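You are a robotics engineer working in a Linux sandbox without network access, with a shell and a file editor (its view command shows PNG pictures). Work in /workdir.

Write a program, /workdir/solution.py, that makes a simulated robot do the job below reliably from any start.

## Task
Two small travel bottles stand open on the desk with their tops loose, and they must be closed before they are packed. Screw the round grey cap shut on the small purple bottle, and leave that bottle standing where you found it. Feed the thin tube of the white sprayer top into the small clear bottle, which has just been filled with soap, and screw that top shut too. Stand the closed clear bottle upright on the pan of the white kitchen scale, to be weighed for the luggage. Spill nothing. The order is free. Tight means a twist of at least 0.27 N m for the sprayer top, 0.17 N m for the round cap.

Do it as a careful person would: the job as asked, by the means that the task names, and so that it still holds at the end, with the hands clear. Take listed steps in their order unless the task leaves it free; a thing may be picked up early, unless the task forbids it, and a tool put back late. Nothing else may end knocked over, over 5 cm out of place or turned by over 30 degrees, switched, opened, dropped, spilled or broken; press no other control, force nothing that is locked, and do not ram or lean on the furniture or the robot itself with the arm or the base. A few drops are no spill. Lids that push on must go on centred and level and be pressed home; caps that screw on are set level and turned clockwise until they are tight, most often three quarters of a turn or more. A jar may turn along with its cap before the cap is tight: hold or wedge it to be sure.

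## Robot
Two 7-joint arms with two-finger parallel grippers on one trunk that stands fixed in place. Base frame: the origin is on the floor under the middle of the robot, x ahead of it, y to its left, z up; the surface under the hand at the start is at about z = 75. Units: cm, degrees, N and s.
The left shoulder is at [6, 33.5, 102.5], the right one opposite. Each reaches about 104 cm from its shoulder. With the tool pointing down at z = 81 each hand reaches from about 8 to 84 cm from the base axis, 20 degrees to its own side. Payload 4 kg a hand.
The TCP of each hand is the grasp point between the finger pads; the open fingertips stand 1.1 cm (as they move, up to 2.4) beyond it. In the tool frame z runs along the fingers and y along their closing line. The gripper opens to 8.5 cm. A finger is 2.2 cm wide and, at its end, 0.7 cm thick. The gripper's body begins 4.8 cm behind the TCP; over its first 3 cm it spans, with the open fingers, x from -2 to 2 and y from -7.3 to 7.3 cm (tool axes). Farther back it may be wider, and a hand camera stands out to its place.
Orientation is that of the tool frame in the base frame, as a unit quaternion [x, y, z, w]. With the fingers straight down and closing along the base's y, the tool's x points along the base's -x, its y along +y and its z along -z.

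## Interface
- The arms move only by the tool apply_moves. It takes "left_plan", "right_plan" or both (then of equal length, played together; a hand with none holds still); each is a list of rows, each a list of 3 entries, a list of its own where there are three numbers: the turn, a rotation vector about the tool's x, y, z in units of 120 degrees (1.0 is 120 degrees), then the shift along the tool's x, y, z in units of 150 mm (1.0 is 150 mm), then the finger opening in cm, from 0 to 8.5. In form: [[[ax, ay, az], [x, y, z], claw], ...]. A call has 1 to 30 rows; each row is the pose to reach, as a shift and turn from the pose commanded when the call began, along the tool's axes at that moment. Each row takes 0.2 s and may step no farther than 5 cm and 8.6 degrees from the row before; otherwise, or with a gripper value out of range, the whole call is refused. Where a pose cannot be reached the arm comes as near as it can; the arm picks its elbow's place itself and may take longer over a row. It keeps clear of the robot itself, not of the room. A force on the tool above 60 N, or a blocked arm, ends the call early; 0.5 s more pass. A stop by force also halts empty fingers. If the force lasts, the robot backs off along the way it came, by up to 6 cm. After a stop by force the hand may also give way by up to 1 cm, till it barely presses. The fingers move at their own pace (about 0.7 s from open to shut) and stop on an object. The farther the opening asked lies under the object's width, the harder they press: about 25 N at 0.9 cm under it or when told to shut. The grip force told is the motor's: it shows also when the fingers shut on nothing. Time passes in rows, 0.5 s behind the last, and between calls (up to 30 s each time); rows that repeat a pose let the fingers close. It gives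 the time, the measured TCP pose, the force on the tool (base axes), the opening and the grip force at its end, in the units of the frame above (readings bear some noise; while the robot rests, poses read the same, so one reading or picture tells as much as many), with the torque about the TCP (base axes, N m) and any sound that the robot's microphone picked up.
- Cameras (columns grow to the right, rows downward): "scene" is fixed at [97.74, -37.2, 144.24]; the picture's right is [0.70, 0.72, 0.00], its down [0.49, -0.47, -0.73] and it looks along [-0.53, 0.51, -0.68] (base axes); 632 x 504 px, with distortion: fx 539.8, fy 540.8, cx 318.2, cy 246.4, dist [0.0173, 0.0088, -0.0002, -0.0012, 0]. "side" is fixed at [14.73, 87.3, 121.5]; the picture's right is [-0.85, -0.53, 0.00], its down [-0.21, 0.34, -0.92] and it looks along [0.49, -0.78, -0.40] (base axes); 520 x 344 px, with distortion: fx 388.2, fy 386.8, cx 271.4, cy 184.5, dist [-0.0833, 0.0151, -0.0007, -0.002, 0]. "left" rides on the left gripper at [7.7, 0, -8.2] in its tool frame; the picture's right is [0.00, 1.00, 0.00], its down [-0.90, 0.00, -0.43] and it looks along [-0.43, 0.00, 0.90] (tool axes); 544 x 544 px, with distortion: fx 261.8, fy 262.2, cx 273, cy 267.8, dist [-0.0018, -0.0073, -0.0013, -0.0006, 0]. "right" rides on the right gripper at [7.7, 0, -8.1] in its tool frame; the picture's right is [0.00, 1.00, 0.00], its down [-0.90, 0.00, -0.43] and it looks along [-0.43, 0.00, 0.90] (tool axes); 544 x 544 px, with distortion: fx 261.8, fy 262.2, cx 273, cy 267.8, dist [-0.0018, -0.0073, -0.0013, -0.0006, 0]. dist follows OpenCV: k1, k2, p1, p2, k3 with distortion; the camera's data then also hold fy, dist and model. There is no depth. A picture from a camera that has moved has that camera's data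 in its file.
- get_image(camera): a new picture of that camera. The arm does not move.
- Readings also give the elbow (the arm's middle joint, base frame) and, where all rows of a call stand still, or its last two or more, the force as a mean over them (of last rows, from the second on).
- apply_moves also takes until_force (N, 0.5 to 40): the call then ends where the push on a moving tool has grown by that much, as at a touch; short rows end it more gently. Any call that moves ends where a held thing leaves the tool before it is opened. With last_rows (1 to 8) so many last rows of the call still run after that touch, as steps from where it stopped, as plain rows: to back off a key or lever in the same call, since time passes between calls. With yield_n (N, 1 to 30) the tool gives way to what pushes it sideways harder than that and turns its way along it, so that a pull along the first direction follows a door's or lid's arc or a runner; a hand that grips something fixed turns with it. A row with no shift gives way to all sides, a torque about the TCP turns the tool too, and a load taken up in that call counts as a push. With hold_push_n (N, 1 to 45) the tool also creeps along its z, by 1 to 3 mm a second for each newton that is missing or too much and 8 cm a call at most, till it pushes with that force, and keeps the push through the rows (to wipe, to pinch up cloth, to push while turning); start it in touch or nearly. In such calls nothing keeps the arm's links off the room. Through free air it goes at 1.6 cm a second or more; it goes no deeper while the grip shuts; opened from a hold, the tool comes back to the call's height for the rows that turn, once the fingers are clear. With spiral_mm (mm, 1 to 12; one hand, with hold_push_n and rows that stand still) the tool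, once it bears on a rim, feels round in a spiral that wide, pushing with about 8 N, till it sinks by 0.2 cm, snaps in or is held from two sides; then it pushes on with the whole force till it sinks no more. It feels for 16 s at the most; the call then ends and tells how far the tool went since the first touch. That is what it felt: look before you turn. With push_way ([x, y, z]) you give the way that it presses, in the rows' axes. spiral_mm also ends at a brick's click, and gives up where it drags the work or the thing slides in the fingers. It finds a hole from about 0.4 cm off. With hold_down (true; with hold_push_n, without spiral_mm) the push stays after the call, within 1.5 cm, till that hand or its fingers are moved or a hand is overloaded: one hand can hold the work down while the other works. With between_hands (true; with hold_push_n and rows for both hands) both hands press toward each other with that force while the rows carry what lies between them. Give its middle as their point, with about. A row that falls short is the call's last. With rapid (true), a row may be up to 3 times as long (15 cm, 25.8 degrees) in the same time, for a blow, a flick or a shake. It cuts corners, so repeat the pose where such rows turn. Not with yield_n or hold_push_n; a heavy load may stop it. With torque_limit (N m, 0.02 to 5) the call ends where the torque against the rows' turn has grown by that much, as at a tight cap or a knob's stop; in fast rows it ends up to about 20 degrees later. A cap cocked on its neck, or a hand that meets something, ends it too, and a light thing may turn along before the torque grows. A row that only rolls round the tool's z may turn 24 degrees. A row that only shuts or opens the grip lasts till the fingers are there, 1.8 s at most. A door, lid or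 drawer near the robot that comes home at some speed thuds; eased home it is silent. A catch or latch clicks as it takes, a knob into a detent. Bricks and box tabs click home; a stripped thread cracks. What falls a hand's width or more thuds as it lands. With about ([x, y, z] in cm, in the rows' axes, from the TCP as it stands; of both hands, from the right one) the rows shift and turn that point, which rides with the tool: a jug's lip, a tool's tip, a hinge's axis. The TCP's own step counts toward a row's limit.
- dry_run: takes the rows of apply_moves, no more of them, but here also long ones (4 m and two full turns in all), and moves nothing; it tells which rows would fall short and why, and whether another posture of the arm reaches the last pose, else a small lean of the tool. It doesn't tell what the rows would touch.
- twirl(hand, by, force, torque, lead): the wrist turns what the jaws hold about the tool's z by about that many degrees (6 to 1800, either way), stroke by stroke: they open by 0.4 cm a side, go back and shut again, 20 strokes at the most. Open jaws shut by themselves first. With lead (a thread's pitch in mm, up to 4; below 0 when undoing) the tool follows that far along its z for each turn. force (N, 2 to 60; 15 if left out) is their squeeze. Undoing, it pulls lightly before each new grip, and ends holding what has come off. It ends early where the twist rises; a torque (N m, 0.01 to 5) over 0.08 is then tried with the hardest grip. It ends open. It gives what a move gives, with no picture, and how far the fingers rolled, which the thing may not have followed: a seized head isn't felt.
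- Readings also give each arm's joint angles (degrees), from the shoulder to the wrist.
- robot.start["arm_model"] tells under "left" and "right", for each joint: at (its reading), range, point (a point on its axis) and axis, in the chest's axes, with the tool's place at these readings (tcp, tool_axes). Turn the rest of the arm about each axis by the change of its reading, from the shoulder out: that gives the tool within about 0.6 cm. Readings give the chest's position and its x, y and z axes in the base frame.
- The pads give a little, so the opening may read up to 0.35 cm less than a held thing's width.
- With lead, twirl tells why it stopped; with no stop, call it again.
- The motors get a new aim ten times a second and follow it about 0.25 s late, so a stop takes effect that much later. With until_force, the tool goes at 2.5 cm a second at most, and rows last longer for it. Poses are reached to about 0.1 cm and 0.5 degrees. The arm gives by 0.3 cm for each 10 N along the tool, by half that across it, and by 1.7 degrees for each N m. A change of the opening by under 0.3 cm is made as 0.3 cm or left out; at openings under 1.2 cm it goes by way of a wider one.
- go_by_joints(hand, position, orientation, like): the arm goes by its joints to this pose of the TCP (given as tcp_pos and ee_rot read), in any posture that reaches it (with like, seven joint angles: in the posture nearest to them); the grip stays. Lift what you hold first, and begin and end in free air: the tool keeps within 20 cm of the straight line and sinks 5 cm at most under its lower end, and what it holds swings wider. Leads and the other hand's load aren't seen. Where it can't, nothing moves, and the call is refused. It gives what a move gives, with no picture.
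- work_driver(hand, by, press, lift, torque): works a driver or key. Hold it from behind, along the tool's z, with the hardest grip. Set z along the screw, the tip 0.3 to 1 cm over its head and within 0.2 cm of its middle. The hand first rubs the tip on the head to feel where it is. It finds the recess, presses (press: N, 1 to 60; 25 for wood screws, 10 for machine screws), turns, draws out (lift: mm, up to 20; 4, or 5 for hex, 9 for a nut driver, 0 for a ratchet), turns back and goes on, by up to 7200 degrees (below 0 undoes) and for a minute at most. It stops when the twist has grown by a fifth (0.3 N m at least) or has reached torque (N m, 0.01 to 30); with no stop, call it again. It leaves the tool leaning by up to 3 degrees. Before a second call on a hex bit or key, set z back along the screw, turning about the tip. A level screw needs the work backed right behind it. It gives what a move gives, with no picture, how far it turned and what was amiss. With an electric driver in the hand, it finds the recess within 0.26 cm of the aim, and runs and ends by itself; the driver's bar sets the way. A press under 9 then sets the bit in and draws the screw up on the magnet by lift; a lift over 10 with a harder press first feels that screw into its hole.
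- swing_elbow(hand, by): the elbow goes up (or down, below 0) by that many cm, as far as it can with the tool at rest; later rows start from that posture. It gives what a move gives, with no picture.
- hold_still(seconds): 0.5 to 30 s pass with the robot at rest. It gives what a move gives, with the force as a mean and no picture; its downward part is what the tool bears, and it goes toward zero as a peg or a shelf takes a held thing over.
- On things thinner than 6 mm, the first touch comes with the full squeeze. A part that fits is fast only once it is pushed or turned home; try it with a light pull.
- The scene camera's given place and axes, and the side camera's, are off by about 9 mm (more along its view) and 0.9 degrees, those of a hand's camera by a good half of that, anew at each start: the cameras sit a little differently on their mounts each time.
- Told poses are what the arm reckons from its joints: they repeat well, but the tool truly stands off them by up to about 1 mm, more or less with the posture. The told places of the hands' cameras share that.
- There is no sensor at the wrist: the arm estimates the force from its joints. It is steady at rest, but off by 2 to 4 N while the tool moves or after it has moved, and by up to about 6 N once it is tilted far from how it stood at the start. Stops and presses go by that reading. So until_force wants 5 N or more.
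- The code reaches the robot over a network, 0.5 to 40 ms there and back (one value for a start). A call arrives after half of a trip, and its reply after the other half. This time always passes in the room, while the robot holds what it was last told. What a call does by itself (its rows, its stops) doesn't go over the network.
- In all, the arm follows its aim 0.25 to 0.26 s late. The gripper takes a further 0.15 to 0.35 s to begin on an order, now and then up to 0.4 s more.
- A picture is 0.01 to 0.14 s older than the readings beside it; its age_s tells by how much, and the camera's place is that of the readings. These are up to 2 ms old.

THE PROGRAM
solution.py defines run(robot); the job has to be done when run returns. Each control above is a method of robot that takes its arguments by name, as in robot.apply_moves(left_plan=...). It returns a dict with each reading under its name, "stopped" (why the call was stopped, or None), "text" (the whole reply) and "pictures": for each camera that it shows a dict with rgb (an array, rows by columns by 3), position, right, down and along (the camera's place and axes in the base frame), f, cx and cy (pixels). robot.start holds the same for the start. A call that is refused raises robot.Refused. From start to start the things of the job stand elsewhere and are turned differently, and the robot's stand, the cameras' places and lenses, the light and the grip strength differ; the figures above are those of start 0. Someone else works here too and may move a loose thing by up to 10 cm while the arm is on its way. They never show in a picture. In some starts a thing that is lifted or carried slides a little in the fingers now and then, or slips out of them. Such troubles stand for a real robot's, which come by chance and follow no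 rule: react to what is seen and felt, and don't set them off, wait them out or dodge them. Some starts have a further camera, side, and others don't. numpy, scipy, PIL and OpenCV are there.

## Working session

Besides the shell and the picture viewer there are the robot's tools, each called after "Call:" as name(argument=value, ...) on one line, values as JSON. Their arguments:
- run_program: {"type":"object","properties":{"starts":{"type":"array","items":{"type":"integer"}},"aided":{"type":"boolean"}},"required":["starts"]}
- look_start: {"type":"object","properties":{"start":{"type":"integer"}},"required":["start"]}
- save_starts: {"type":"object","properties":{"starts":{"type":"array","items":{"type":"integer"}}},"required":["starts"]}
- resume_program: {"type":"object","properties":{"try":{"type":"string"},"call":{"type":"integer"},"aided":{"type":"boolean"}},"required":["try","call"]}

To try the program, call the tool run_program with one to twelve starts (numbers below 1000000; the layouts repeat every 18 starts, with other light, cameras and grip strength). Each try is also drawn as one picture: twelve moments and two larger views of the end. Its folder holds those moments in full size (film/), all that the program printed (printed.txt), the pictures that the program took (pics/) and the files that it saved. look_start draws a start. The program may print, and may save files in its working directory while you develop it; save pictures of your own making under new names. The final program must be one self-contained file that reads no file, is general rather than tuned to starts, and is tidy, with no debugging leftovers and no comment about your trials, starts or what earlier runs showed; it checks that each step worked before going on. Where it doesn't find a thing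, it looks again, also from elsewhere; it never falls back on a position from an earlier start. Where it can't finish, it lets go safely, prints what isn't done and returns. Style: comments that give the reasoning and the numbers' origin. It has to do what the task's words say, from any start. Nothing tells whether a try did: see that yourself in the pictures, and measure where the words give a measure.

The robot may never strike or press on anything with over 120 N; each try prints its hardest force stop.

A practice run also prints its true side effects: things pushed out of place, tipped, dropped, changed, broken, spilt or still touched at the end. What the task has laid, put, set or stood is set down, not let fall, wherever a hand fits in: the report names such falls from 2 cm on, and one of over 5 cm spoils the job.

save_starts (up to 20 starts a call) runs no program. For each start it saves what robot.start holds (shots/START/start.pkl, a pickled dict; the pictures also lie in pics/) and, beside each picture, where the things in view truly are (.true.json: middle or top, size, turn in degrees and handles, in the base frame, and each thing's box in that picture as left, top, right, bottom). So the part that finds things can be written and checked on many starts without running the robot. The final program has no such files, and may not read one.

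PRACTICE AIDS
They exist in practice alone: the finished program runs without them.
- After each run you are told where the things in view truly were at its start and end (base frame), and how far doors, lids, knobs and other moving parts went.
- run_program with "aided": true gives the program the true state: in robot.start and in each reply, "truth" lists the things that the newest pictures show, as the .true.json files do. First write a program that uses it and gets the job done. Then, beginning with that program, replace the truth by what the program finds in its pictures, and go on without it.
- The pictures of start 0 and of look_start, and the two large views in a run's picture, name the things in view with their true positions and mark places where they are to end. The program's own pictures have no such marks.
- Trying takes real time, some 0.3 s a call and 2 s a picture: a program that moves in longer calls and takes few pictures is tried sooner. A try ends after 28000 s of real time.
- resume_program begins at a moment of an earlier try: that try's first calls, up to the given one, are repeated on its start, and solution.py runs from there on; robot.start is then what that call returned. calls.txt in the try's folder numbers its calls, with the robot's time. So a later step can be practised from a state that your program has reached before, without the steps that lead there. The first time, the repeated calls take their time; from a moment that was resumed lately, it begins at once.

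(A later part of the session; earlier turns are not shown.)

Call:
run_program(starts=[162,163,164,165,166,176])

```text
start 162: the program ran to its end; ended at 453 s after 186 calls; force stops 0; side effects: none; picture: runs/045_start162/film.png
truly, at the start (base frame, cm): cooling lotion bottle middle [61.6, 26.1, 78.7], turned -15.0 degrees; travel spray bottle middle [71.3, -15.9, 78.9], turned -140.0 degrees; kitchen scale pan top [59.8, 47.2, 76.8], turned -90.0 degrees; round cap middle [52.0, -7.0, 76.5], turned -90.0 degrees; kitchen scale tare button middle [49.4, 41.7, 76.9], slid to -0.0 (shut 0.0, open 0.2); kitchen scale middle [58.0, 47.2, 75.9], turned -90.0 degrees; clear sprayer hood middle [66.5, -2.1, 76.1], turned -24.0 degrees; sprayer button middle [66.5, -2.2, 76.1], slid to -0.0 (shut 0.0, open 0.4); sprayer top middle [69.1, 1.7, 76.6], turned -24.0 degrees; crumpled tissue middle [82.2, 31.9, 75.7], its own corners [[75.5, 33.2, 76.0], [80.8, 25.5, 75.8], [88.8, 29.9, 75.6], [85.3, 38.6, 75.5]], 74% lying open
truly, at the end (base frame, cm): cooling lotion bottle middle [61.4, 26.2, 78.7], turned -27.0 degrees; travel spray bottle middle [60.3, 47.2, 80.7], turned -130.0 degrees; kitchen scale pan top [59.8, 47.2, 76.8], turned -90.0 degrees; clear sprayer hood middle [60.3, 47.2, 86.1], turned -41.0 degrees; sprayer button middle [60.3, 47.2, 86.3], slid to -0.0 (shut 0.0, open 0.4); sprayer top middle [60.3, 47.2, 81.6], turned -41.0 degrees; kitchen scale tare button middle [49.4, 41.7, 76.9], slid to -0.0 (shut 0.0, open 0.2); kitchen scale middle [58.0, 47.2, 75.9], turned -90.0 degrees; round cap middle [61.4, 26.2, 82.9], turned 27.0 degrees; left desk drawer middle [59.0, 64.6, 64.9], slid to 0.0 (shut 0.0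, open 35.0); tissue middle [80.8, 53.0, 75.4], its own corners [[76.0, 62.9, 75.0], [72.9, 44.3, 75.4], [78.8, 51.2, 76.1], [89.7, 60.4, 75.1]], 85% lying open; pocket tissue pack middle [76.8, 70.2, 76.1], turned 10.0 degrees; crumpled tissue middle [82.2, 31.9, 75.7], its own corners [[75.5, 33.2, 76.0], [80.8, 25.5, 75.8], [88.8, 29.9, 75.6], [85.3, 38.6, 75.5]], 74% lying open; hair tie middle [88.5, 41.5, 75.2]
truly, parts that move: kitchen scale tare button slides from 0 (shut) to 2 (open) mm: -0 at the start, -0 to -0 on the way, -0 at the end; sprayer button slides from 0 (shut) to 4 (open) mm: -0 at the start, -0 to -0 on the way, -0 at the end; right desk drawer slides from 0 (shut) to 350 (open) mm: 0 at the start, 0 to 0 on the way, 0 at the end; hand soap pump slides from 0 (shut) to 13 (open) mm: -0 at the start, -0 to -0 on the way, -0 at the end; left desk drawer slides from 0 (shut) to 350 (open) mm: 0 at the start, 0 to 0 on the way, 0 at the end; laptop lid turns from 0 (shut) to 135 (open) degrees: -0 at the start, -0 to -0 on the way, -0 at the end

start 163: the program ran to its end; ended at 421 s after 178 calls; force stops 0; side effects: none; picture: runs/045_start163/film.png
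truly, at the start (base frame, cm): cooling lotion bottle middle [68.8, 9.7, 78.7], turned 44.0 degrees; travel spray bottle middle [86.1, -8.6, 78.9], turned -11.0 degrees; kitchen scale pan top [64.8, 36.8, 76.8], turned -90.0 degrees; round cap middle [57.0, -7.0, 76.5], turned -90.0 degrees; kitchen scale tare button middle [54.4, 31.3, 76.9], slid to -0.0 (shut 0.0, open 0.2); clear sprayer hood middle [71.5, -2.1, 76.1], turned -24.0 degrees; sprayer button middle [71.5, -2.2, 76.1], slid to -0.0 (shut 0.0, open 0.4); kitchen scale middle [63.0, 36.8, 75.9], turned -90.0 degrees
truly, at the end (base frame, cm): cooling lotion bottle middle [68.7, 9.7, 78.7], turned 40.0 degrees; travel spray bottle middle [65.2, 37.1, 80.7], turned -35.0 degrees; kitchen scale pan top [64.8, 36.8, 76.8], turned -90.0 degrees; clear sprayer hood middle [65.2, 37.1, 86.1], turned -83.0 degrees; sprayer button middle [65.2, 37.1, 86.3], slid to -0.0 (shut 0.0, open 0.4); sprayer top middle [65.2, 37.1, 81.6], turned -83.0 degrees; kitchen scale tare button middle [54.4, 31.3, 76.9], slid to -0.0 (shut 0.0, open 0.2); kitchen scale middle [63.0, 36.8, 75.9], turned -90.0 degrees; round cap middle [68.7, 9.7, 82.9], turned 8.0 degrees; crumpled tissue middle [87.2, 31.9, 75.7], its own corners [[80.5, 33.2, 76.0], [85.8, 25.4, 75.8], [93.8, 29.9, 75.6], [90.3, 38.6, 75.5]], 74% lying open; tissue middle [85.8, 52.9, 75.4], its own corners [[81.0, 62.9, 75.0], [77.9, 44.3, 75.4], [83.8, 51.2, 76.1], [94.7, 60.4, 75.1]], 85% lying open; hair tie middle [93.5, 41.5, 75.2]
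truly, parts that move: kitchen scale tare button slides from 0 (shut) to 2 (open) mm: -0 at the start, -0 to -0 on the way, -0 at the end; sprayer button slides from 0 (shut) to 4 (open) mm: -0 at the start, -0 to -0 on the way, -0 at the end; right desk drawer slides from 0 (shut) to 350 (open) mm: 0 at the start, 0 to 0 on the way, 0 at the end; hand soap pump slides from 0 (shut) to 13 (open) mm: -0 at the start, -0 to -0 on the way, -0 at the end; left desk drawer slides from 0 (shut) to 350 (open) mm: 0 at the start, 0 to 0 on the way, 0 at the end; laptop lid turns from 0 (shut) to 135 (open) degrees: -0 at the start, -0 to -0 on the way, -0 at the end; lamp neck turns from -25 (shut) to 20 (open) degrees: 0 at the start, 0 to 0 on the way, 0 at the end

start 164: the program ran to its end; ended at 429 s after 179 calls; force stops 0; side effects: none; picture: runs/045_start164/film.png
truly, at the start (base frame, cm): cooling lotion bottle middle [43.4, 3.9, 78.7], turned -97.0 degrees; travel spray bottle middle [76.7, -12.1, 78.9], turned -172.0 degrees; kitchen scale pan top [59.8, 15.9, 76.8], turned -90.0 degrees; round cap middle [52.0, -7.0, 76.5], turned -90.0 degrees; kitchen scale tare button middle [49.4, 10.4, 76.9], slid to -0.0 (shut 0.0, open 0.2); kitchen scale middle [58.0, 15.9, 75.9], turned -90.0 degrees; clear sprayer hood middle [66.5, -2.1, 76.1], turned -24.0 degrees; sprayer button middle [66.5, -2.2, 76.1], slid to -0.0 (shut 0.0, open 0.4); sprayer top middle [69.1, 1.7, 76.6], turned -24.0 degrees
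truly, at the end (base frame, cm): cooling lotion bottle middle [43.5, 3.8, 78.7], turned -97.0 degrees; travel spray bottle middle [59.7, 15.7, 80.7], turned -91.0 degrees; kitchen scale pan top [59.8, 15.9, 76.8], turned -90.0 degrees; clear sprayer hood middle [59.7, 15.7, 86.1], turned 51.0 degrees; sprayer button middle [59.7, 15.7, 86.3], slid to -0.0 (shut 0.0, open 0.4); sprayer top middle [59.7, 15.7, 81.6], turned 51.0 degrees; round cap middle [43.5, 3.8, 82.9], turned -120.0 degrees; kitchen scale tare button middle [49.4, 10.4, 76.9], slid to -0.0 (shut 0.0, open 0.2); kitchen scale middle [58.0, 15.9, 75.9], turned -90.0 degrees; right desk drawer middle [59.0, -0.3, 64.9], slid to 0.0 (shut 0.0, open 35.0); crumpled tissue middle [82.2, 31.9, 75.7], its own corners [[75.5, 33.2, 76.0], [80.8, 25.4, 75.8], [88.8, 29.9, 75.6], [85.3, 38.6, 75.5]], 74% lying open
truly, parts that move: kitchen scale tare button slides from 0 (shut) to 2 (open) mm: -0 at the start, -0 to -0 on the way, -0 at the end; sprayer button slides from 0 (shut) to 4 (open) mm: -0 at the start, -0 to -0 on the way, -0 at the end; right desk drawer slides from 0 (shut) to 350 (open) mm: 0 at the start, 0 to 0 on the way, 0 at the end; hand soap pump slides from 0 (shut) to 13 (open) mm: -0 at the start, -0 to -0 on the way, -0 at the end; laptop lid turns from 0 (shut) to 135 (open) degrees: -0 at the start, -0 to -0 on the way, -0 at the end

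start 165: the program ran to its end; ended at 424 s after 190 calls; force stops 0; side effects: none; picture: runs/045_start165/film.png
truly, at the start (base frame, cm): cooling lotion bottle middle [44.5, -7.9, 78.7], turned -68.0 degrees; travel spray bottle middle [81.2, 1.4, 78.9], turned 166.0 degrees; kitchen scale pan top [59.8, 5.3, 76.8], turned -90.0 degrees; kitchen scale middle [58.0, 5.3, 75.9], turned -90.0 degrees; round cap middle [52.0, -17.0, 76.5], turned -90.0 degrees; kitchen scale tare button middle [49.4, -0.2, 76.9], slid to -0.0 (shut 0.0, open 0.2); clear sprayer hood middle [66.5, -12.1, 76.1], turned -24.0 degrees; sprayer button middle [66.5, -12.2, 76.1], slid to -0.0 (shut 0.0, open 0.4); sprayer top middle [69.1, -8.3, 76.6], turned -24.0 degrees; crumpled tissue middle [82.2, 21.9, 75.7], its own corners [[75.5, 23.2, 76.0], [80.8, 15.4, 75.8], [88.8, 19.9, 75.6], [85.3, 28.6, 75.5]], 74% lying open
truly, at the end (base frame, cm): cooling lotion bottle middle [44.5, -8.0, 78.7], turned -70.0 degrees; travel spray bottle middle [60.0, 5.5, 80.7], turned -161.0 degrees; kitchen scale pan top [59.8, 5.3, 76.8], turned -90.0 degrees; round cap middle [44.5, -8.0, 82.9], turned -103.0 degrees; kitchen scale tare button middle [49.4, -0.2, 76.9], slid to -0.0 (shut 0.0, open 0.2); clear sprayer hood middle [60.0, 5.5, 86.1], turned 158.0 degrees; sprayer button middle [60.0, 5.5, 86.3], slid to -0.0 (shut 0.0, open 0.4); sprayer top middle [60.0, 5.5, 81.6], turned 158.0 degrees; kitchen scale middle [58.0, 5.3, 75.9], turned -90.0 degrees; crumpled tissue middle [82.2, 21.9, 75.7], its own corners [[75.5, 23.2, 76.0], [80.8, 15.4, 75.8], [88.8, 19.9, 75.6], [85.3, 28.6, 75.5]], 74% lying open
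truly, parts that move: kitchen scale tare button slides from 0 (shut) to 2 (open) mm: -0 at the start, -0 to -0 on the way, -0 at the end; sprayer button slides from 0 (shut) to 4 (open) mm: -0 at the start, -0 to -0 on the way, -0 at the end; right desk drawer slides from 0 (shut) to 350 (open) mm: 0 at the start, 0 to 0 on the way, 0 at the end; left desk drawer slides from 0 (shut) to 350 (open) mm: 0 at the start, 0 to 0 on the way, 0 at the end; laptop lid turns from 0 (shut) to 135 (open) degrees: -0 at the start, -0 to -0 on the way, -0 at the end; hand soap pump slides from 0 (shut) to 13 (open) mm: -0 at the start, -0 to -0 on the way, -0 at the end

start 166: the program ran to its end; ended at 438 s after 187 calls; force stops 0; side effects: none; picture: runs/045_start166/film.png
truly, at the start (base frame, cm): cooling lotion bottle middle [36.9, -27.7, 78.7], turned 77.0 degrees; travel spray bottle middle [70.2, -5.6, 78.9], turned 4.0 degrees; kitchen scale pan top [54.8, 1.5, 76.8], turned -90.0 degrees; kitchen scale tare button middle [44.4, -4.0, 76.9], slid to -0.0 (shut 0.0, open 0.2); kitchen scale middle [53.0, 1.5, 75.9], turned -90.0 degrees; round cap middle [47.0, -17.0, 76.5], turned -90.0 degrees; sprayer top middle [64.1, -8.3, 76.6], turned -24.0 degrees; sprayer button middle [61.5, -12.2, 76.1], slid to -0.0 (shut 0.0, open 0.4); clear sprayer hood middle [61.5, -12.1, 76.1], turned -24.0 degrees; hand soap pump middle [87.6, -28.6, 93.7], slid to -0.0 (shut 0.0, open 1.3); hand soap bottle collar middle [88.4, -29.3, 83.6], turned -132.0 degrees; right desk drawer middle [54.0, -10.3, 64.9], slid to 0.0 (shut 0.0, open 35.0)
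truly, at the end (base frame, cm): cooling lotion bottle middle [36.8, -27.5, 78.7], turned 64.0 degrees; travel spray bottle middle [54.9, 1.4, 80.7], turned -45.0 degrees; kitchen scale pan top [54.8, 1.5, 76.8], turned -90.0 degrees; kitchen scale tare button middle [44.4, -4.0, 76.9], slid to -0.0 (shut 0.0, open 0.2); clear sprayer hood middle [54.9, 1.4, 86.1], turned -79.0 degrees; sprayer button middle [54.9, 1.4, 86.3], slid to -0.0 (shut 0.0, open 0.4); sprayer top middle [54.9, 1.4, 81.6], turned -79.0 degrees; kitchen scale middle [53.0, 1.5, 75.9], turned -90.0 degrees; round cap middle [36.8, -27.5, 82.9], turned -172.0 degrees
truly, parts that move: kitchen scale tare button slides from 0 (shut) to 2 (open) mm: -0 at the start, -0 to -0 on the way, -0 at the end; sprayer button slides from 0 (shut) to 4 (open) mm: -0 at the start, -0 to -0 on the way, -0 at the end; hand soap pump slides from 0 (shut) to 13 (open) mm: -0 at the start, -0 to -0 on the way, -0 at the end; right desk drawer slides from 0 (shut) to 350 (open) mm: 0 at the start, 0 to 0 on the way, 0 at the end; left desk drawer slides from 0 (shut) to 350 (open) mm: 0 at the start, 0 to 0 on the way, 0 at the end; laptop lid turns from 0 (shut) to 135 (open) degrees: -0 at the start, -0 to -0 on the way, -0 at the end

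start 176: the program ran to its end; ended at 518 s after 250 calls; force stops 0; side effects: none; picture: runs/045_start176/film.png
truly, at the start (base frame, cm): cooling lotion bottle middle [62.7, -18.2, 78.7], turned -78.0 degrees; travel spray bottle middle [74.6, -29.0, 78.9], turned -109.0 degrees; kitchen scale pan top [59.8, 10.1, 76.8], turned -90.0 degrees; kitchen scale tare button middle [49.4, 4.6, 76.9], slid to -0.0 (shut 0.0, open 0.2); kitchen scale middle [58.0, 10.1, 75.9], turned -90.0 degrees; round cap middle [52.0, -17.0, 76.5], turned -90.0 degrees; sprayer top middle [63.7, -20.6, 76.5], turned -67.0 degrees; sprayer button middle [68.1, -19.0, 76.1], slid to -0.0 (shut 0.0, open 0.4); clear sprayer hood middle [68.0, -19.0, 76.1], turned -67.0 degrees
truly, at the end (base frame, cm): cooling lotion bottle middle [62.6, -18.1, 78.7], turned -72.0 degrees; travel spray bottle middle [60.0, 9.9, 80.7], turned -117.0 degrees; kitchen scale pan top [59.8, 10.1, 76.8], turned -90.0 degrees; kitchen scale tare button middle [49.4, 4.6, 76.9], slid to -0.0 (shut 0.0, open 0.2); clear sprayer hood middle [60.0, 9.9, 86.1], turned 65.0 degrees; sprayer button middle [60.0, 9.9, 86.3], slid to -0.0 (shut 0.0, open 0.4); sprayer top middle [60.0, 9.9, 81.6], turned 65.0 degrees; kitchen scale middle [58.0, 10.1, 75.9], turned -90.0 degrees; round cap middle [62.6, -18.1, 82.9], turned 30.0 degrees; right desk drawer middle [59.0, -10.3, 64.9], slid to 0.0 (shut 0.0, open 35.0); crumpled tissue middle [82.2, 21.9, 75.7], its own corners [[75.5, 23.2, 76.0], [80.8, 15.4, 75.8], [88.8, 19.9, 75.6], [85.3, 28.6, 75.5]], 74% lying open
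truly, parts that move: kitchen scale tare button slides from 0 (shut) to 2 (open) mm: -0 at the start, -0 to -0 on the way, -0 at the end; sprayer button slides from 0 (shut) to 4 (open) mm: -0 at the start, -0 to -0 on the way, -0 at the end; left desk drawer slides from 0 (shut) to 350 (open) mm: 0 at the start, 0 to 0 on the way, 0 at the end; laptop lid turns from 0 (shut) to 135 (open) degrees: -0 at the start, -0 to -0 on the way, -0 at the end; right desk drawer slides from 0 (shut) to 350 (open) mm: 0 at the start, 0 to 0 on the way, 0 at the end; hand soap pump slides from 0 (shut) to 13 (open) mm: -0 at the start, -0 to -0 on the way, -0 at the end
```

```bash
cd /workdir; for d in runs/045_*; do echo $d: $(cat $d/printed.txt); done
```

```text
runs/045_start162:
runs/045_start163:
runs/045_start164:
runs/045_start165:
runs/045_start166:
runs/045_start176:
```

View /workdir/runs/045_start176/film.png

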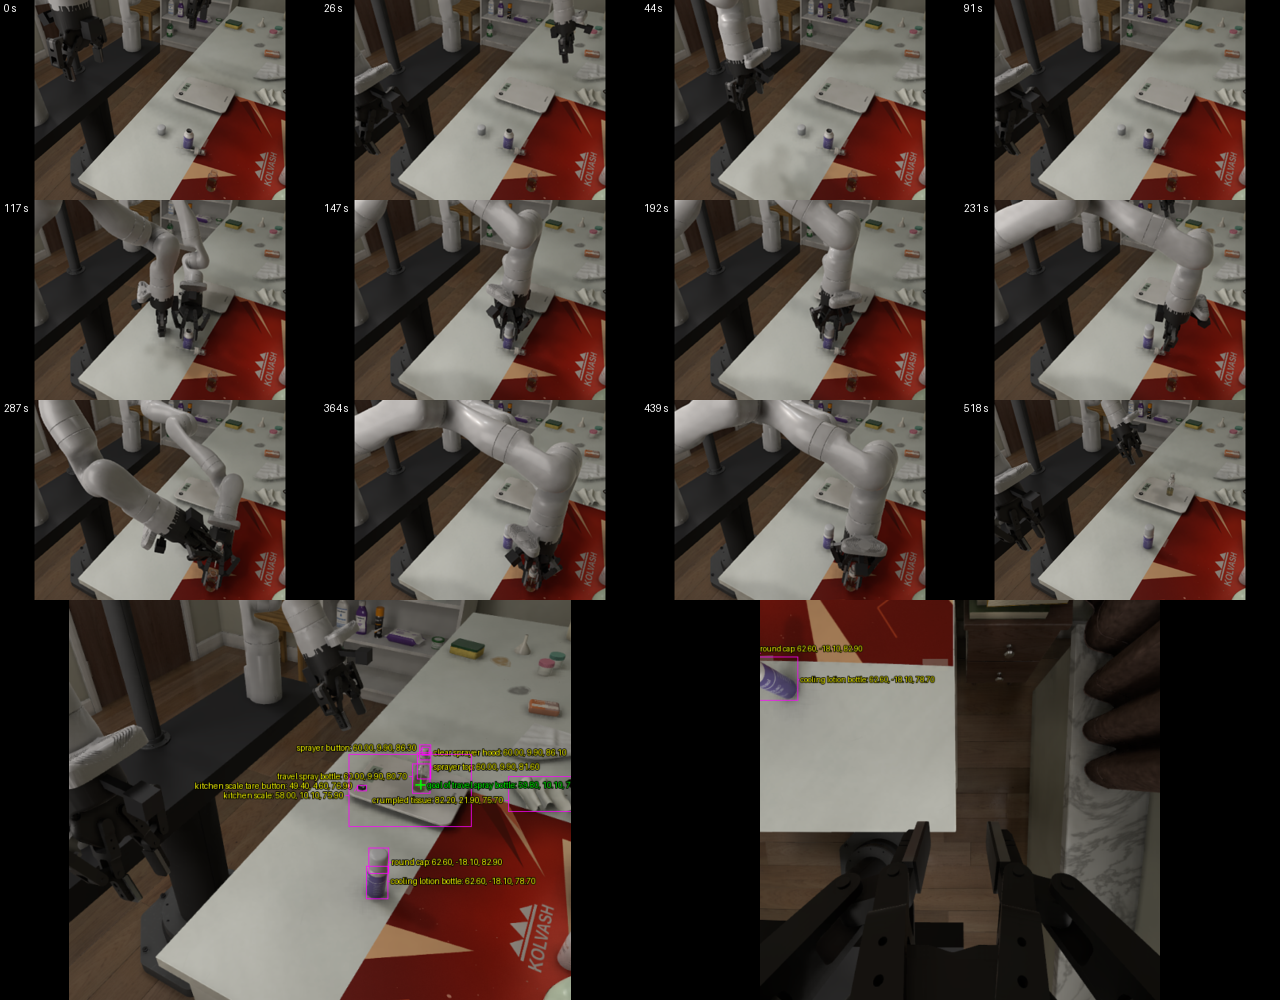

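Call:
run_program(starts=[167,168,169,170,171,172])

```text
start 167: the program ran to its end; ended at 436 s after 182 calls; force stops 0; side effects: none; picture: runs/046_start167/film.png
truly, at the start (base frame, cm): cooling lotion bottle middle [44.5, -17.6, 78.7], turned 137.0 degrees; travel spray bottle middle [77.5, -29.3, 78.9], turned 139.0 degrees; kitchen scale pan top [59.8, 5.1, 76.8], turned -90.0 degrees; kitchen scale tare button middle [49.4, -0.4, 76.9], slid to -0.0 (shut 0.0, open 0.2); kitchen scale middle [58.0, 5.1, 75.9], turned -90.0 degrees; round cap middle [52.0, -17.0, 76.5], turned -90.0 degrees; sprayer button middle [66.5, -12.2, 76.1], slid to -0.0 (shut 0.0, open 0.4); clear sprayer hood middle [66.5, -12.1, 76.1], turned -24.0 degrees; sprayer top middle [69.1, -8.3, 76.6], turned -24.0 degrees
truly, at the end (base frame, cm): cooling lotion bottle middle [44.4, -17.5, 78.7], turned 128.0 degrees; travel spray bottle middle [59.7, 4.7, 80.7], turned 108.0 degrees; kitchen scale pan top [59.8, 5.1, 76.8], turned -90.0 degrees; kitchen scale tare button middle [49.4, -0.4, 76.9], slid to -0.0 (shut 0.0, open 0.2); clear sprayer hood middle [59.7, 4.7, 86.1], turned -37.0 degrees; sprayer button middle [59.7, 4.7, 86.3], slid to -0.0 (shut 0.0, open 0.4); sprayer top middle [59.7, 4.7, 81.6], turned -37.0 degrees; kitchen scale middle [58.0, 5.1, 75.9], turned -90.0 degrees; round cap middle [44.4, -17.5, 82.9], turned -99.0 degrees; right desk drawer middle [59.0, -10.3, 64.9], slid to 0.0 (shut 0.0, open 35.0); crumpled tissue middle [82.2, 21.9, 75.7], its own corners [[75.5, 23.2, 76.0], [80.8, 15.4, 75.8], [88.8, 19.9, 75.6], [85.3, 28.6, 75.5]], 74% lying open
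truly, parts that move: kitchen scale tare button slides from 0 (shut) to 2 (open) mm: -0 at the start, -0 to -0 on the way, -0 at the end; sprayer button slides from 0 (shut) to 4 (open) mm: -0 at the start, -0 to -0 on the way, -0 at the end; left desk drawer slides from 0 (shut) to 350 (open) mm: 0 at the start, 0 to 0 on the way, 0 at the end; right desk drawer slides from 0 (shut) to 350 (open) mm: 0 at the start, 0 to 0 on the way, 0 at the end; laptop lid turns from 0 (shut) to 135 (open) degrees: -0 at the start, -0 to -0 on the way, -0 at the end; hand soap pump slides from 0 (shut) to 13 (open) mm: -0 at the start, -0 to -0 on the way, -0 at the end; lamp neck turns from -25 (shut) to 20 (open) degrees: 0 at the start, 0 to 0 on the way, 0 at the end

start 168: the program ran to its end; ended at 461 s after 180 calls; force stops 0; side effects: none; picture: runs/046_start168/film.png
truly, at the start (base frame, cm): cooling lotion bottle middle [68.0, 5.6, 78.7], turned -70.0 degrees; travel spray bottle middle [76.5, -15.9, 78.9], turned 142.0 degrees; kitchen scale pan top [64.8, 40.9, 76.8], turned -90.0 degrees; round cap middle [57.0, -12.0, 76.5], turned -90.0 degrees; kitchen scale tare button middle [54.4, 35.4, 76.9], slid to -0.0 (shut 0.0, open 0.2); clear sprayer hood middle [71.5, -7.1, 76.1], turned -24.0 degrees; sprayer button middle [71.5, -7.2, 76.1], slid to -0.0 (shut 0.0, open 0.4); sprayer top middle [74.1, -3.3, 76.6], turned -24.0 degrees
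truly, at the end (base frame, cm): cooling lotion bottle middle [67.9, 5.8, 78.7], turned -78.0 degrees; travel spray bottle middle [64.4, 40.7, 80.7], turned 169.0 degrees; kitchen scale pan top [64.8, 40.9, 76.8], turned -90.0 degrees; clear sprayer hood middle [64.4, 40.7, 86.1], turned -54.0 degrees; sprayer button middle [64.4, 40.7, 86.3], slid to -0.0 (shut 0.0, open 0.4); sprayer top middle [64.4, 40.7, 81.6], turned -54.0 degrees; kitchen scale tare button middle [54.4, 35.4, 76.9], slid to -0.0 (shut 0.0, open 0.2); kitchen scale middle [63.0, 40.9, 75.9], turned -90.0 degrees; tissue middle [85.8, 48.0, 75.4], its own corners [[81.0, 57.9, 75.0], [77.9, 39.3, 75.4], [83.8, 46.2, 76.1], [94.7, 55.4, 75.1]], 85% lying open; round cap middle [67.9, 5.8, 82.9], turned -8.0 degrees; crumpled tissue middle [87.2, 26.9, 75.7], its own corners [[80.5, 28.2, 76.0], [85.8, 20.5, 75.8], [93.8, 24.9, 75.6], [90.3, 33.6, 75.5]], 74% lying open; pocket tissue pack middle [81.8, 65.2, 76.1], turned 10.0 degrees; hair tie middle [93.5, 36.5, 75.2]
truly, parts that move: kitchen scale tare button slides from 0 (shut) to 2 (open) mm: -0 at the start, -0 to -0 on the way, -0 at the end; sprayer button slides from 0 (shut) to 4 (open) mm: -0 at the start, -0 to -0 on the way, -0 at the end; right desk drawer slides from 0 (shut) to 350 (open) mm: 0 at the start, 0 to 0 on the way, 0 at the end; left desk drawer slides from 0 (shut) to 350 (open) mm: 0 at the start, 0 to 0 on the way, 0 at the end; laptop lid turns from 0 (shut) to 135 (open) degrees: -0 at the start, -0 to -0 on the way, -0 at the end; hand soap pump slides from 0 (shut) to 13 (open) mm: -0 at the start, -0 to -0 on the way, -0 at the end; lamp head turns from -30 (shut) to 45 (open) degrees: 0 at the start, 0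 to 0 on the way, 0 at the end

start 169: the program ran to its end; ended at 442 s after 183 calls; force stops 0; side effects: none; picture: runs/046_start169/film.png
truly, at the start (base frame, cm): cooling lotion bottle middle [45.4, 11.0, 78.7], turned 105.0 degrees; travel spray bottle middle [78.2, -6.2, 78.9], turned 57.0 degrees; kitchen scale pan top [59.8, 38.1, 76.8], turned -90.0 degrees; kitchen scale tare button middle [49.4, 32.6, 76.9], slid to -0.0 (shut 0.0, open 0.2); round cap middle [52.0, -7.0, 76.5], turned -90.0 degrees; kitchen scale middle [58.0, 38.1, 75.9], turned -90.0 degrees; sprayer top middle [69.1, 1.7, 76.6], turned -24.0 degrees; sprayer button middle [66.5, -2.2, 76.1], slid to -0.0 (shut 0.0, open 0.4); clear sprayer hood middle [66.5, -2.1, 76.1], turned -24.0 degrees
truly, at the end (base frame, cm): cooling lotion bottle middle [45.4, 11.0, 78.7], turned 100.0 degrees; travel spray bottle middle [59.8, 37.7, 80.7], turned 111.0 degrees; kitchen scale pan top [59.8, 38.1, 76.8], turned -90.0 degrees; clear sprayer hood middle [59.8, 37.7, 86.1], turned 35.0 degrees; sprayer button middle [59.8, 37.7, 86.3], slid to -0.0 (shut 0.0, open 0.4); sprayer top middle [59.8, 37.7, 81.6], turned 35.0 degrees; kitchen scale tare button middle [49.4, 32.6, 76.9], slid to -0.0 (shut 0.0, open 0.2); kitchen scale middle [58.0, 38.1, 75.9], turned -90.0 degrees; round cap middle [45.4, 11.0, 82.9], turned -115.0 degrees; crumpled tissue middle [82.2, 31.9, 75.7], its own corners [[75.5, 33.2, 76.0], [80.8, 25.5, 75.8], [88.8, 29.9, 75.6], [85.3, 38.6, 75.5]], 74% lying open; tissue middle [80.8, 53.0, 75.4], its own corners [[76.0, 62.9, 75.0], [72.9, 44.3, 75.4], [78.8, 51.2, 76.1], [89.7, 60.4, 75.1]], 85% lying open; left desk drawer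 middle [59.0, 64.6, 64.9], slid to 0.0 (shut 0.0, open 35.0); hair tie crimp middle [88.3, 43.0, 75.2], turned 135.0 degrees; hair tie middle [88.5, 41.5, 75.2]; pocket tissue pack middle [76.8, 70.2, 76.1], turned 10.0 degrees
truly, parts that move: kitchen scale tare button slides from 0 (shut) to 2 (open) mm: -0 at the start, -0 to -0 on the way, -0 at the end; sprayer button slides from 0 (shut) to 4 (open) mm: -0 at the start, -0 to -0 on the way, -0 at the end; right desk drawer slides from 0 (shut) to 350 (open) mm: 0 at the start, 0 to 0 on the way, 0 at the end; hand soap pump slides from 0 (shut) to 13 (open) mm: -0 at the start, -0 to -0 on the way, -0 at the end; left desk drawer slides from 0 (shut) to 350 (open) mm: 0 at the start, 0 to 0 on the way, 0 at the end

start 170: the program ran to its end; ended at 413 s after 168 calls; force stops 0; side effects: none; picture: runs/046_start170/film.png
truly, at the start (base frame, cm): cooling lotion bottle middle [49.2, 9.6, 78.7], turned 38.0 degrees; travel spray bottle middle [80.4, -0.2, 78.9], turned 158.0 degrees; kitchen scale pan top [60.7, 24.0, 76.8], turned -90.0 degrees; round cap middle [57.0, -12.0, 76.5], turned -90.0 degrees; kitchen scale tare button middle [50.3, 18.5, 76.9], slid to -0.0 (shut 0.0, open 0.2); clear sprayer hood middle [71.5, -7.1, 76.1], turned -24.0 degrees; kitchen scale middle [58.9, 24.0, 75.9], turned -90.0 degrees; sprayer button middle [71.5, -7.2, 76.1], slid to -0.0 (shut 0.0, open 0.4); sprayer top middle [74.1, -3.3, 76.6], turned -24.0 degrees; right desk drawer middle [64.0, -5.3, 64.9], slid to 0.0 (shut 0.0, open 35.0)
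truly, at the end (base frame, cm): cooling lotion bottle middle [49.0, 9.5, 78.7], turned 30.0 degrees; travel spray bottle middle [60.6, 23.9, 80.7], turned -131.0 degrees; kitchen scale pan top [60.7, 24.0, 76.8], turned -90.0 degrees; clear sprayer hood middle [60.6, 23.9, 86.1], turned 43.0 degrees; sprayer button middle [60.6, 23.9, 86.3], slid to -0.0 (shut 0.0, open 0.4); sprayer top middle [60.6, 23.9, 81.6], turned 43.0 degrees; kitchen scale tare button middle [50.3, 18.5, 76.9], slid to -0.0 (shut 0.0, open 0.2); round cap middle [49.0, 9.5, 82.9], turned -128.0 degrees; kitchen scale middle [58.9, 24.0, 75.9], turned -90.0 degrees; crumpled tissue middle [87.2, 26.9, 75.7], its own corners [[80.5, 28.2, 76.0], [85.8, 20.4, 75.8], [93.8, 24.9, 75.6], [90.3, 33.6, 75.5]], 74% lying open; right desk drawer middle [64.0, -5.3, 64.9], slid to 0.0 (shut 0.0, open 35.0)
truly, parts that move: kitchen scale tare button slides from 0 (shut) to 2 (open) mm: -0 at the start, -0 to -0 on the way, -0 at the end; sprayer button slides from 0 (shut) to 4 (open) mm: -0 at the start, -0 to -0 on the way, -0 at the end; right desk drawer slides from 0 (shut) to 350 (open) mm: 0 at the start, 0 to 0 on the way, 0 at the end; left desk drawer slides from 0 (shut) to 350 (open) mm: 0 at the start, 0 to 0 on the way, 0 at the end; laptop lid turns from 0 (shut) to 135 (open) degrees: -0 at the start, -0 to -0 on the way, -0 at the end; hand soap pump slides from 0 (shut) to 13 (open) mm: -0 at the start, -0 to -0 on the way, -0 at the end

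start 171: the program ran to its end; ended at 433 s after 180 calls; force stops 0; side effects: none; picture: runs/046_start171/film.png
truly, at the start (base frame, cm): cooling lotion bottle middle [62.5, 6.3, 78.7], turned 104.0 degrees; travel spray bottle middle [90.4, 1.7, 78.9], turned 91.0 degrees; kitchen scale pan top [55.0, 24.0, 76.8], turned -90.0 degrees; round cap middle [57.0, -12.0, 76.5], turned -90.0 degrees; kitchen scale tare button middle [44.6, 18.5, 76.9], slid to -0.0 (shut 0.0, open 0.2); kitchen scale middle [53.2, 24.0, 75.9], turned -90.0 degrees; clear sprayer hood middle [71.5, -7.1, 76.1], turned -24.0 degrees; sprayer button middle [71.5, -7.2, 76.1], slid to -0.0 (shut 0.0, open 0.4); sprayer top middle [74.1, -3.3, 76.6], turned -24.0 degrees; right desk drawer middle [64.0, -5.3, 64.9], slid to 0.0 (shut 0.0, open 35.0)
truly, at the end (base frame, cm): cooling lotion bottle middle [62.3, 6.3, 78.7], turned 100.0 degrees; travel spray bottle middle [54.9, 24.0, 80.7], turned -177.0 degrees; kitchen scale pan top [55.0, 24.0, 76.8], turned -90.0 degrees; clear sprayer hood middle [54.9, 24.0, 86.1], turned -18.0 degrees; sprayer button middle [54.9, 24.0, 86.3], slid to -0.0 (shut 0.0, open 0.4); sprayer top middle [54.9, 24.0, 81.6], turned -18.0 degrees; kitchen scale tare button middle [44.6, 18.5, 76.9], slid to -0.0 (shut 0.0, open 0.2); kitchen scale middle [53.2, 24.0, 75.9], turned -90.0 degrees; round cap middle [62.3, 6.3, 82.9], turned -144.0 degrees; right desk drawer middle [64.0, -5.3, 64.9], slid to 0.0 (shut 0.0, open 35.0); crumpled tissue middle [87.2, 26.9, 75.7], its own corners [[80.5, 28.2, 76.0], [85.8, 20.4, 75.8], [93.8, 24.9, 75.6], [90.3, 33.6, 75.5]], 74% lying open
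truly, parts that move: kitchen scale tare button slides from 0 (shut) to 2 (open) mm: -0 at the start, -0 to -0 on the way, -0 at the end; sprayer button slides from 0 (shut) to 4 (open) mm: -0 at the start, -0 to -0 on the way, -0 at the end; right desk drawer slides from 0 (shut) to 350 (open) mm: 0 at the start, 0 to 0 on the way, 0 at the end; left desk drawer slides from 0 (shut) to 350 (open) mm: 0 at the start, 0 to 0 on the way, 0 at the end; laptop lid turns from 0 (shut) to 135 (open) degrees: -0 at the start, -0 to -0 on the way, -0 at the end; hand soap pump slides from 0 (shut) to 13 (open) mm: -0 at the start, -0 to -0 on the way, -0 at the end

start 172: the program ran to its end; ended at 407 s after 171 calls; force stops 0; side effects: none; picture: runs/046_start172/film.png
truly, at the start (base frame, cm): cooling lotion bottle middle [58.1, -31.5, 78.7], turned 142.0 degrees; travel spray bottle middle [78.5, -7.6, 78.9], turned 138.0 degrees; kitchen scale pan top [59.8, 10.8, 76.8], turned -90.0 degrees; kitchen scale tare button middle [49.4, 5.3, 76.9], slid to -0.0 (shut 0.0, open 0.2); kitchen scale middle [58.0, 10.8, 75.9], turned -90.0 degrees; round cap middle [52.0, -12.0, 76.5], turned -90.0 degrees; sprayer top middle [69.1, -3.3, 76.6], turned -24.0 degrees; sprayer button middle [66.5, -7.2, 76.1], slid to -0.0 (shut 0.0, open 0.4); clear sprayer hood middle [66.5, -7.1, 76.1], turned -24.0 degrees
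truly, at the end (base frame, cm): cooling lotion bottle middle [57.9, -31.5, 78.7], turned 139.0 degrees; travel spray bottle middle [59.8, 10.6, 80.7], turned 159.0 degrees; kitchen scale pan top [59.8, 10.8, 76.8], turned -90.0 degrees; kitchen scale tare button middle [49.4, 5.3, 76.9], slid to -0.0 (shut 0.0, open 0.2); clear sprayer hood middle [59.8, 10.6, 86.1], turned -30.0 degrees; sprayer button middle [59.8, 10.6, 86.3], slid to -0.0 (shut 0.0, open 0.4); sprayer top middle [59.8, 10.6, 81.6], turned -30.0 degrees; kitchen scale middle [58.0, 10.8, 75.9], turned -90.0 degrees; round cap middle [57.9, -31.5, 82.9], turned -174.0 degrees; right desk drawer middle [59.0, -5.3, 64.9], slid to 0.0 (shut 0.0, open 35.0); crumpled tissue middle [82.2, 26.9, 75.7], its own corners [[75.5, 28.2, 76.0], [80.8, 20.5, 75.8], [88.8, 24.9, 75.6], [85.3, 33.6, 75.5]], 74% lying open
truly, parts that move: kitchen scale tare button slides from 0 (shut) to 2 (open) mm: -0 at the start, -0 to -0 on the way, -0 at the end; sprayer button slides from 0 (shut) to 4 (open) mm: -0 at the start, -0 to -0 on the way, -0 at the end; right desk drawer slides from 0 (shut) to 350 (open) mm: 0 at the start, 0 to 0 on the way, 0 at the end; left desk drawer slides from 0 (shut) to 350 (open) mm: 0 at the start, 0 to 0 on the way, 0 at the end; laptop lid turns from 0 (shut) to 135 (open) degrees: -0 at the start, -0 to -0 on the way, -0 at the end; hand soap pump slides from 0 (shut) to 13 (open) mm: -0 at the start, -0 to -0 on the way, -0 at the end
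```

```bash
cd /workdir; for d in runs/046_*; do echo $d: $(cat $d/printed.txt); done; head -5 runs/046_start172/calls.txt; grep -i twirl runs/046_start172/calls.txt | tail -3
```

```text
runs/046_start167:
runs/046_start168:
runs/046_start169:
runs/046_start170:
runs/046_start171:
runs/046_start172:
1 5.6 s go_by_joints
2 11.1 s go_by_joints
3 16.4 s go_by_joints
4 21.7 s go_by_joints
5 21.7 s get_image
147 346.9 s twirl
148 358.7 s twirl
150 372.1 s twirl
```

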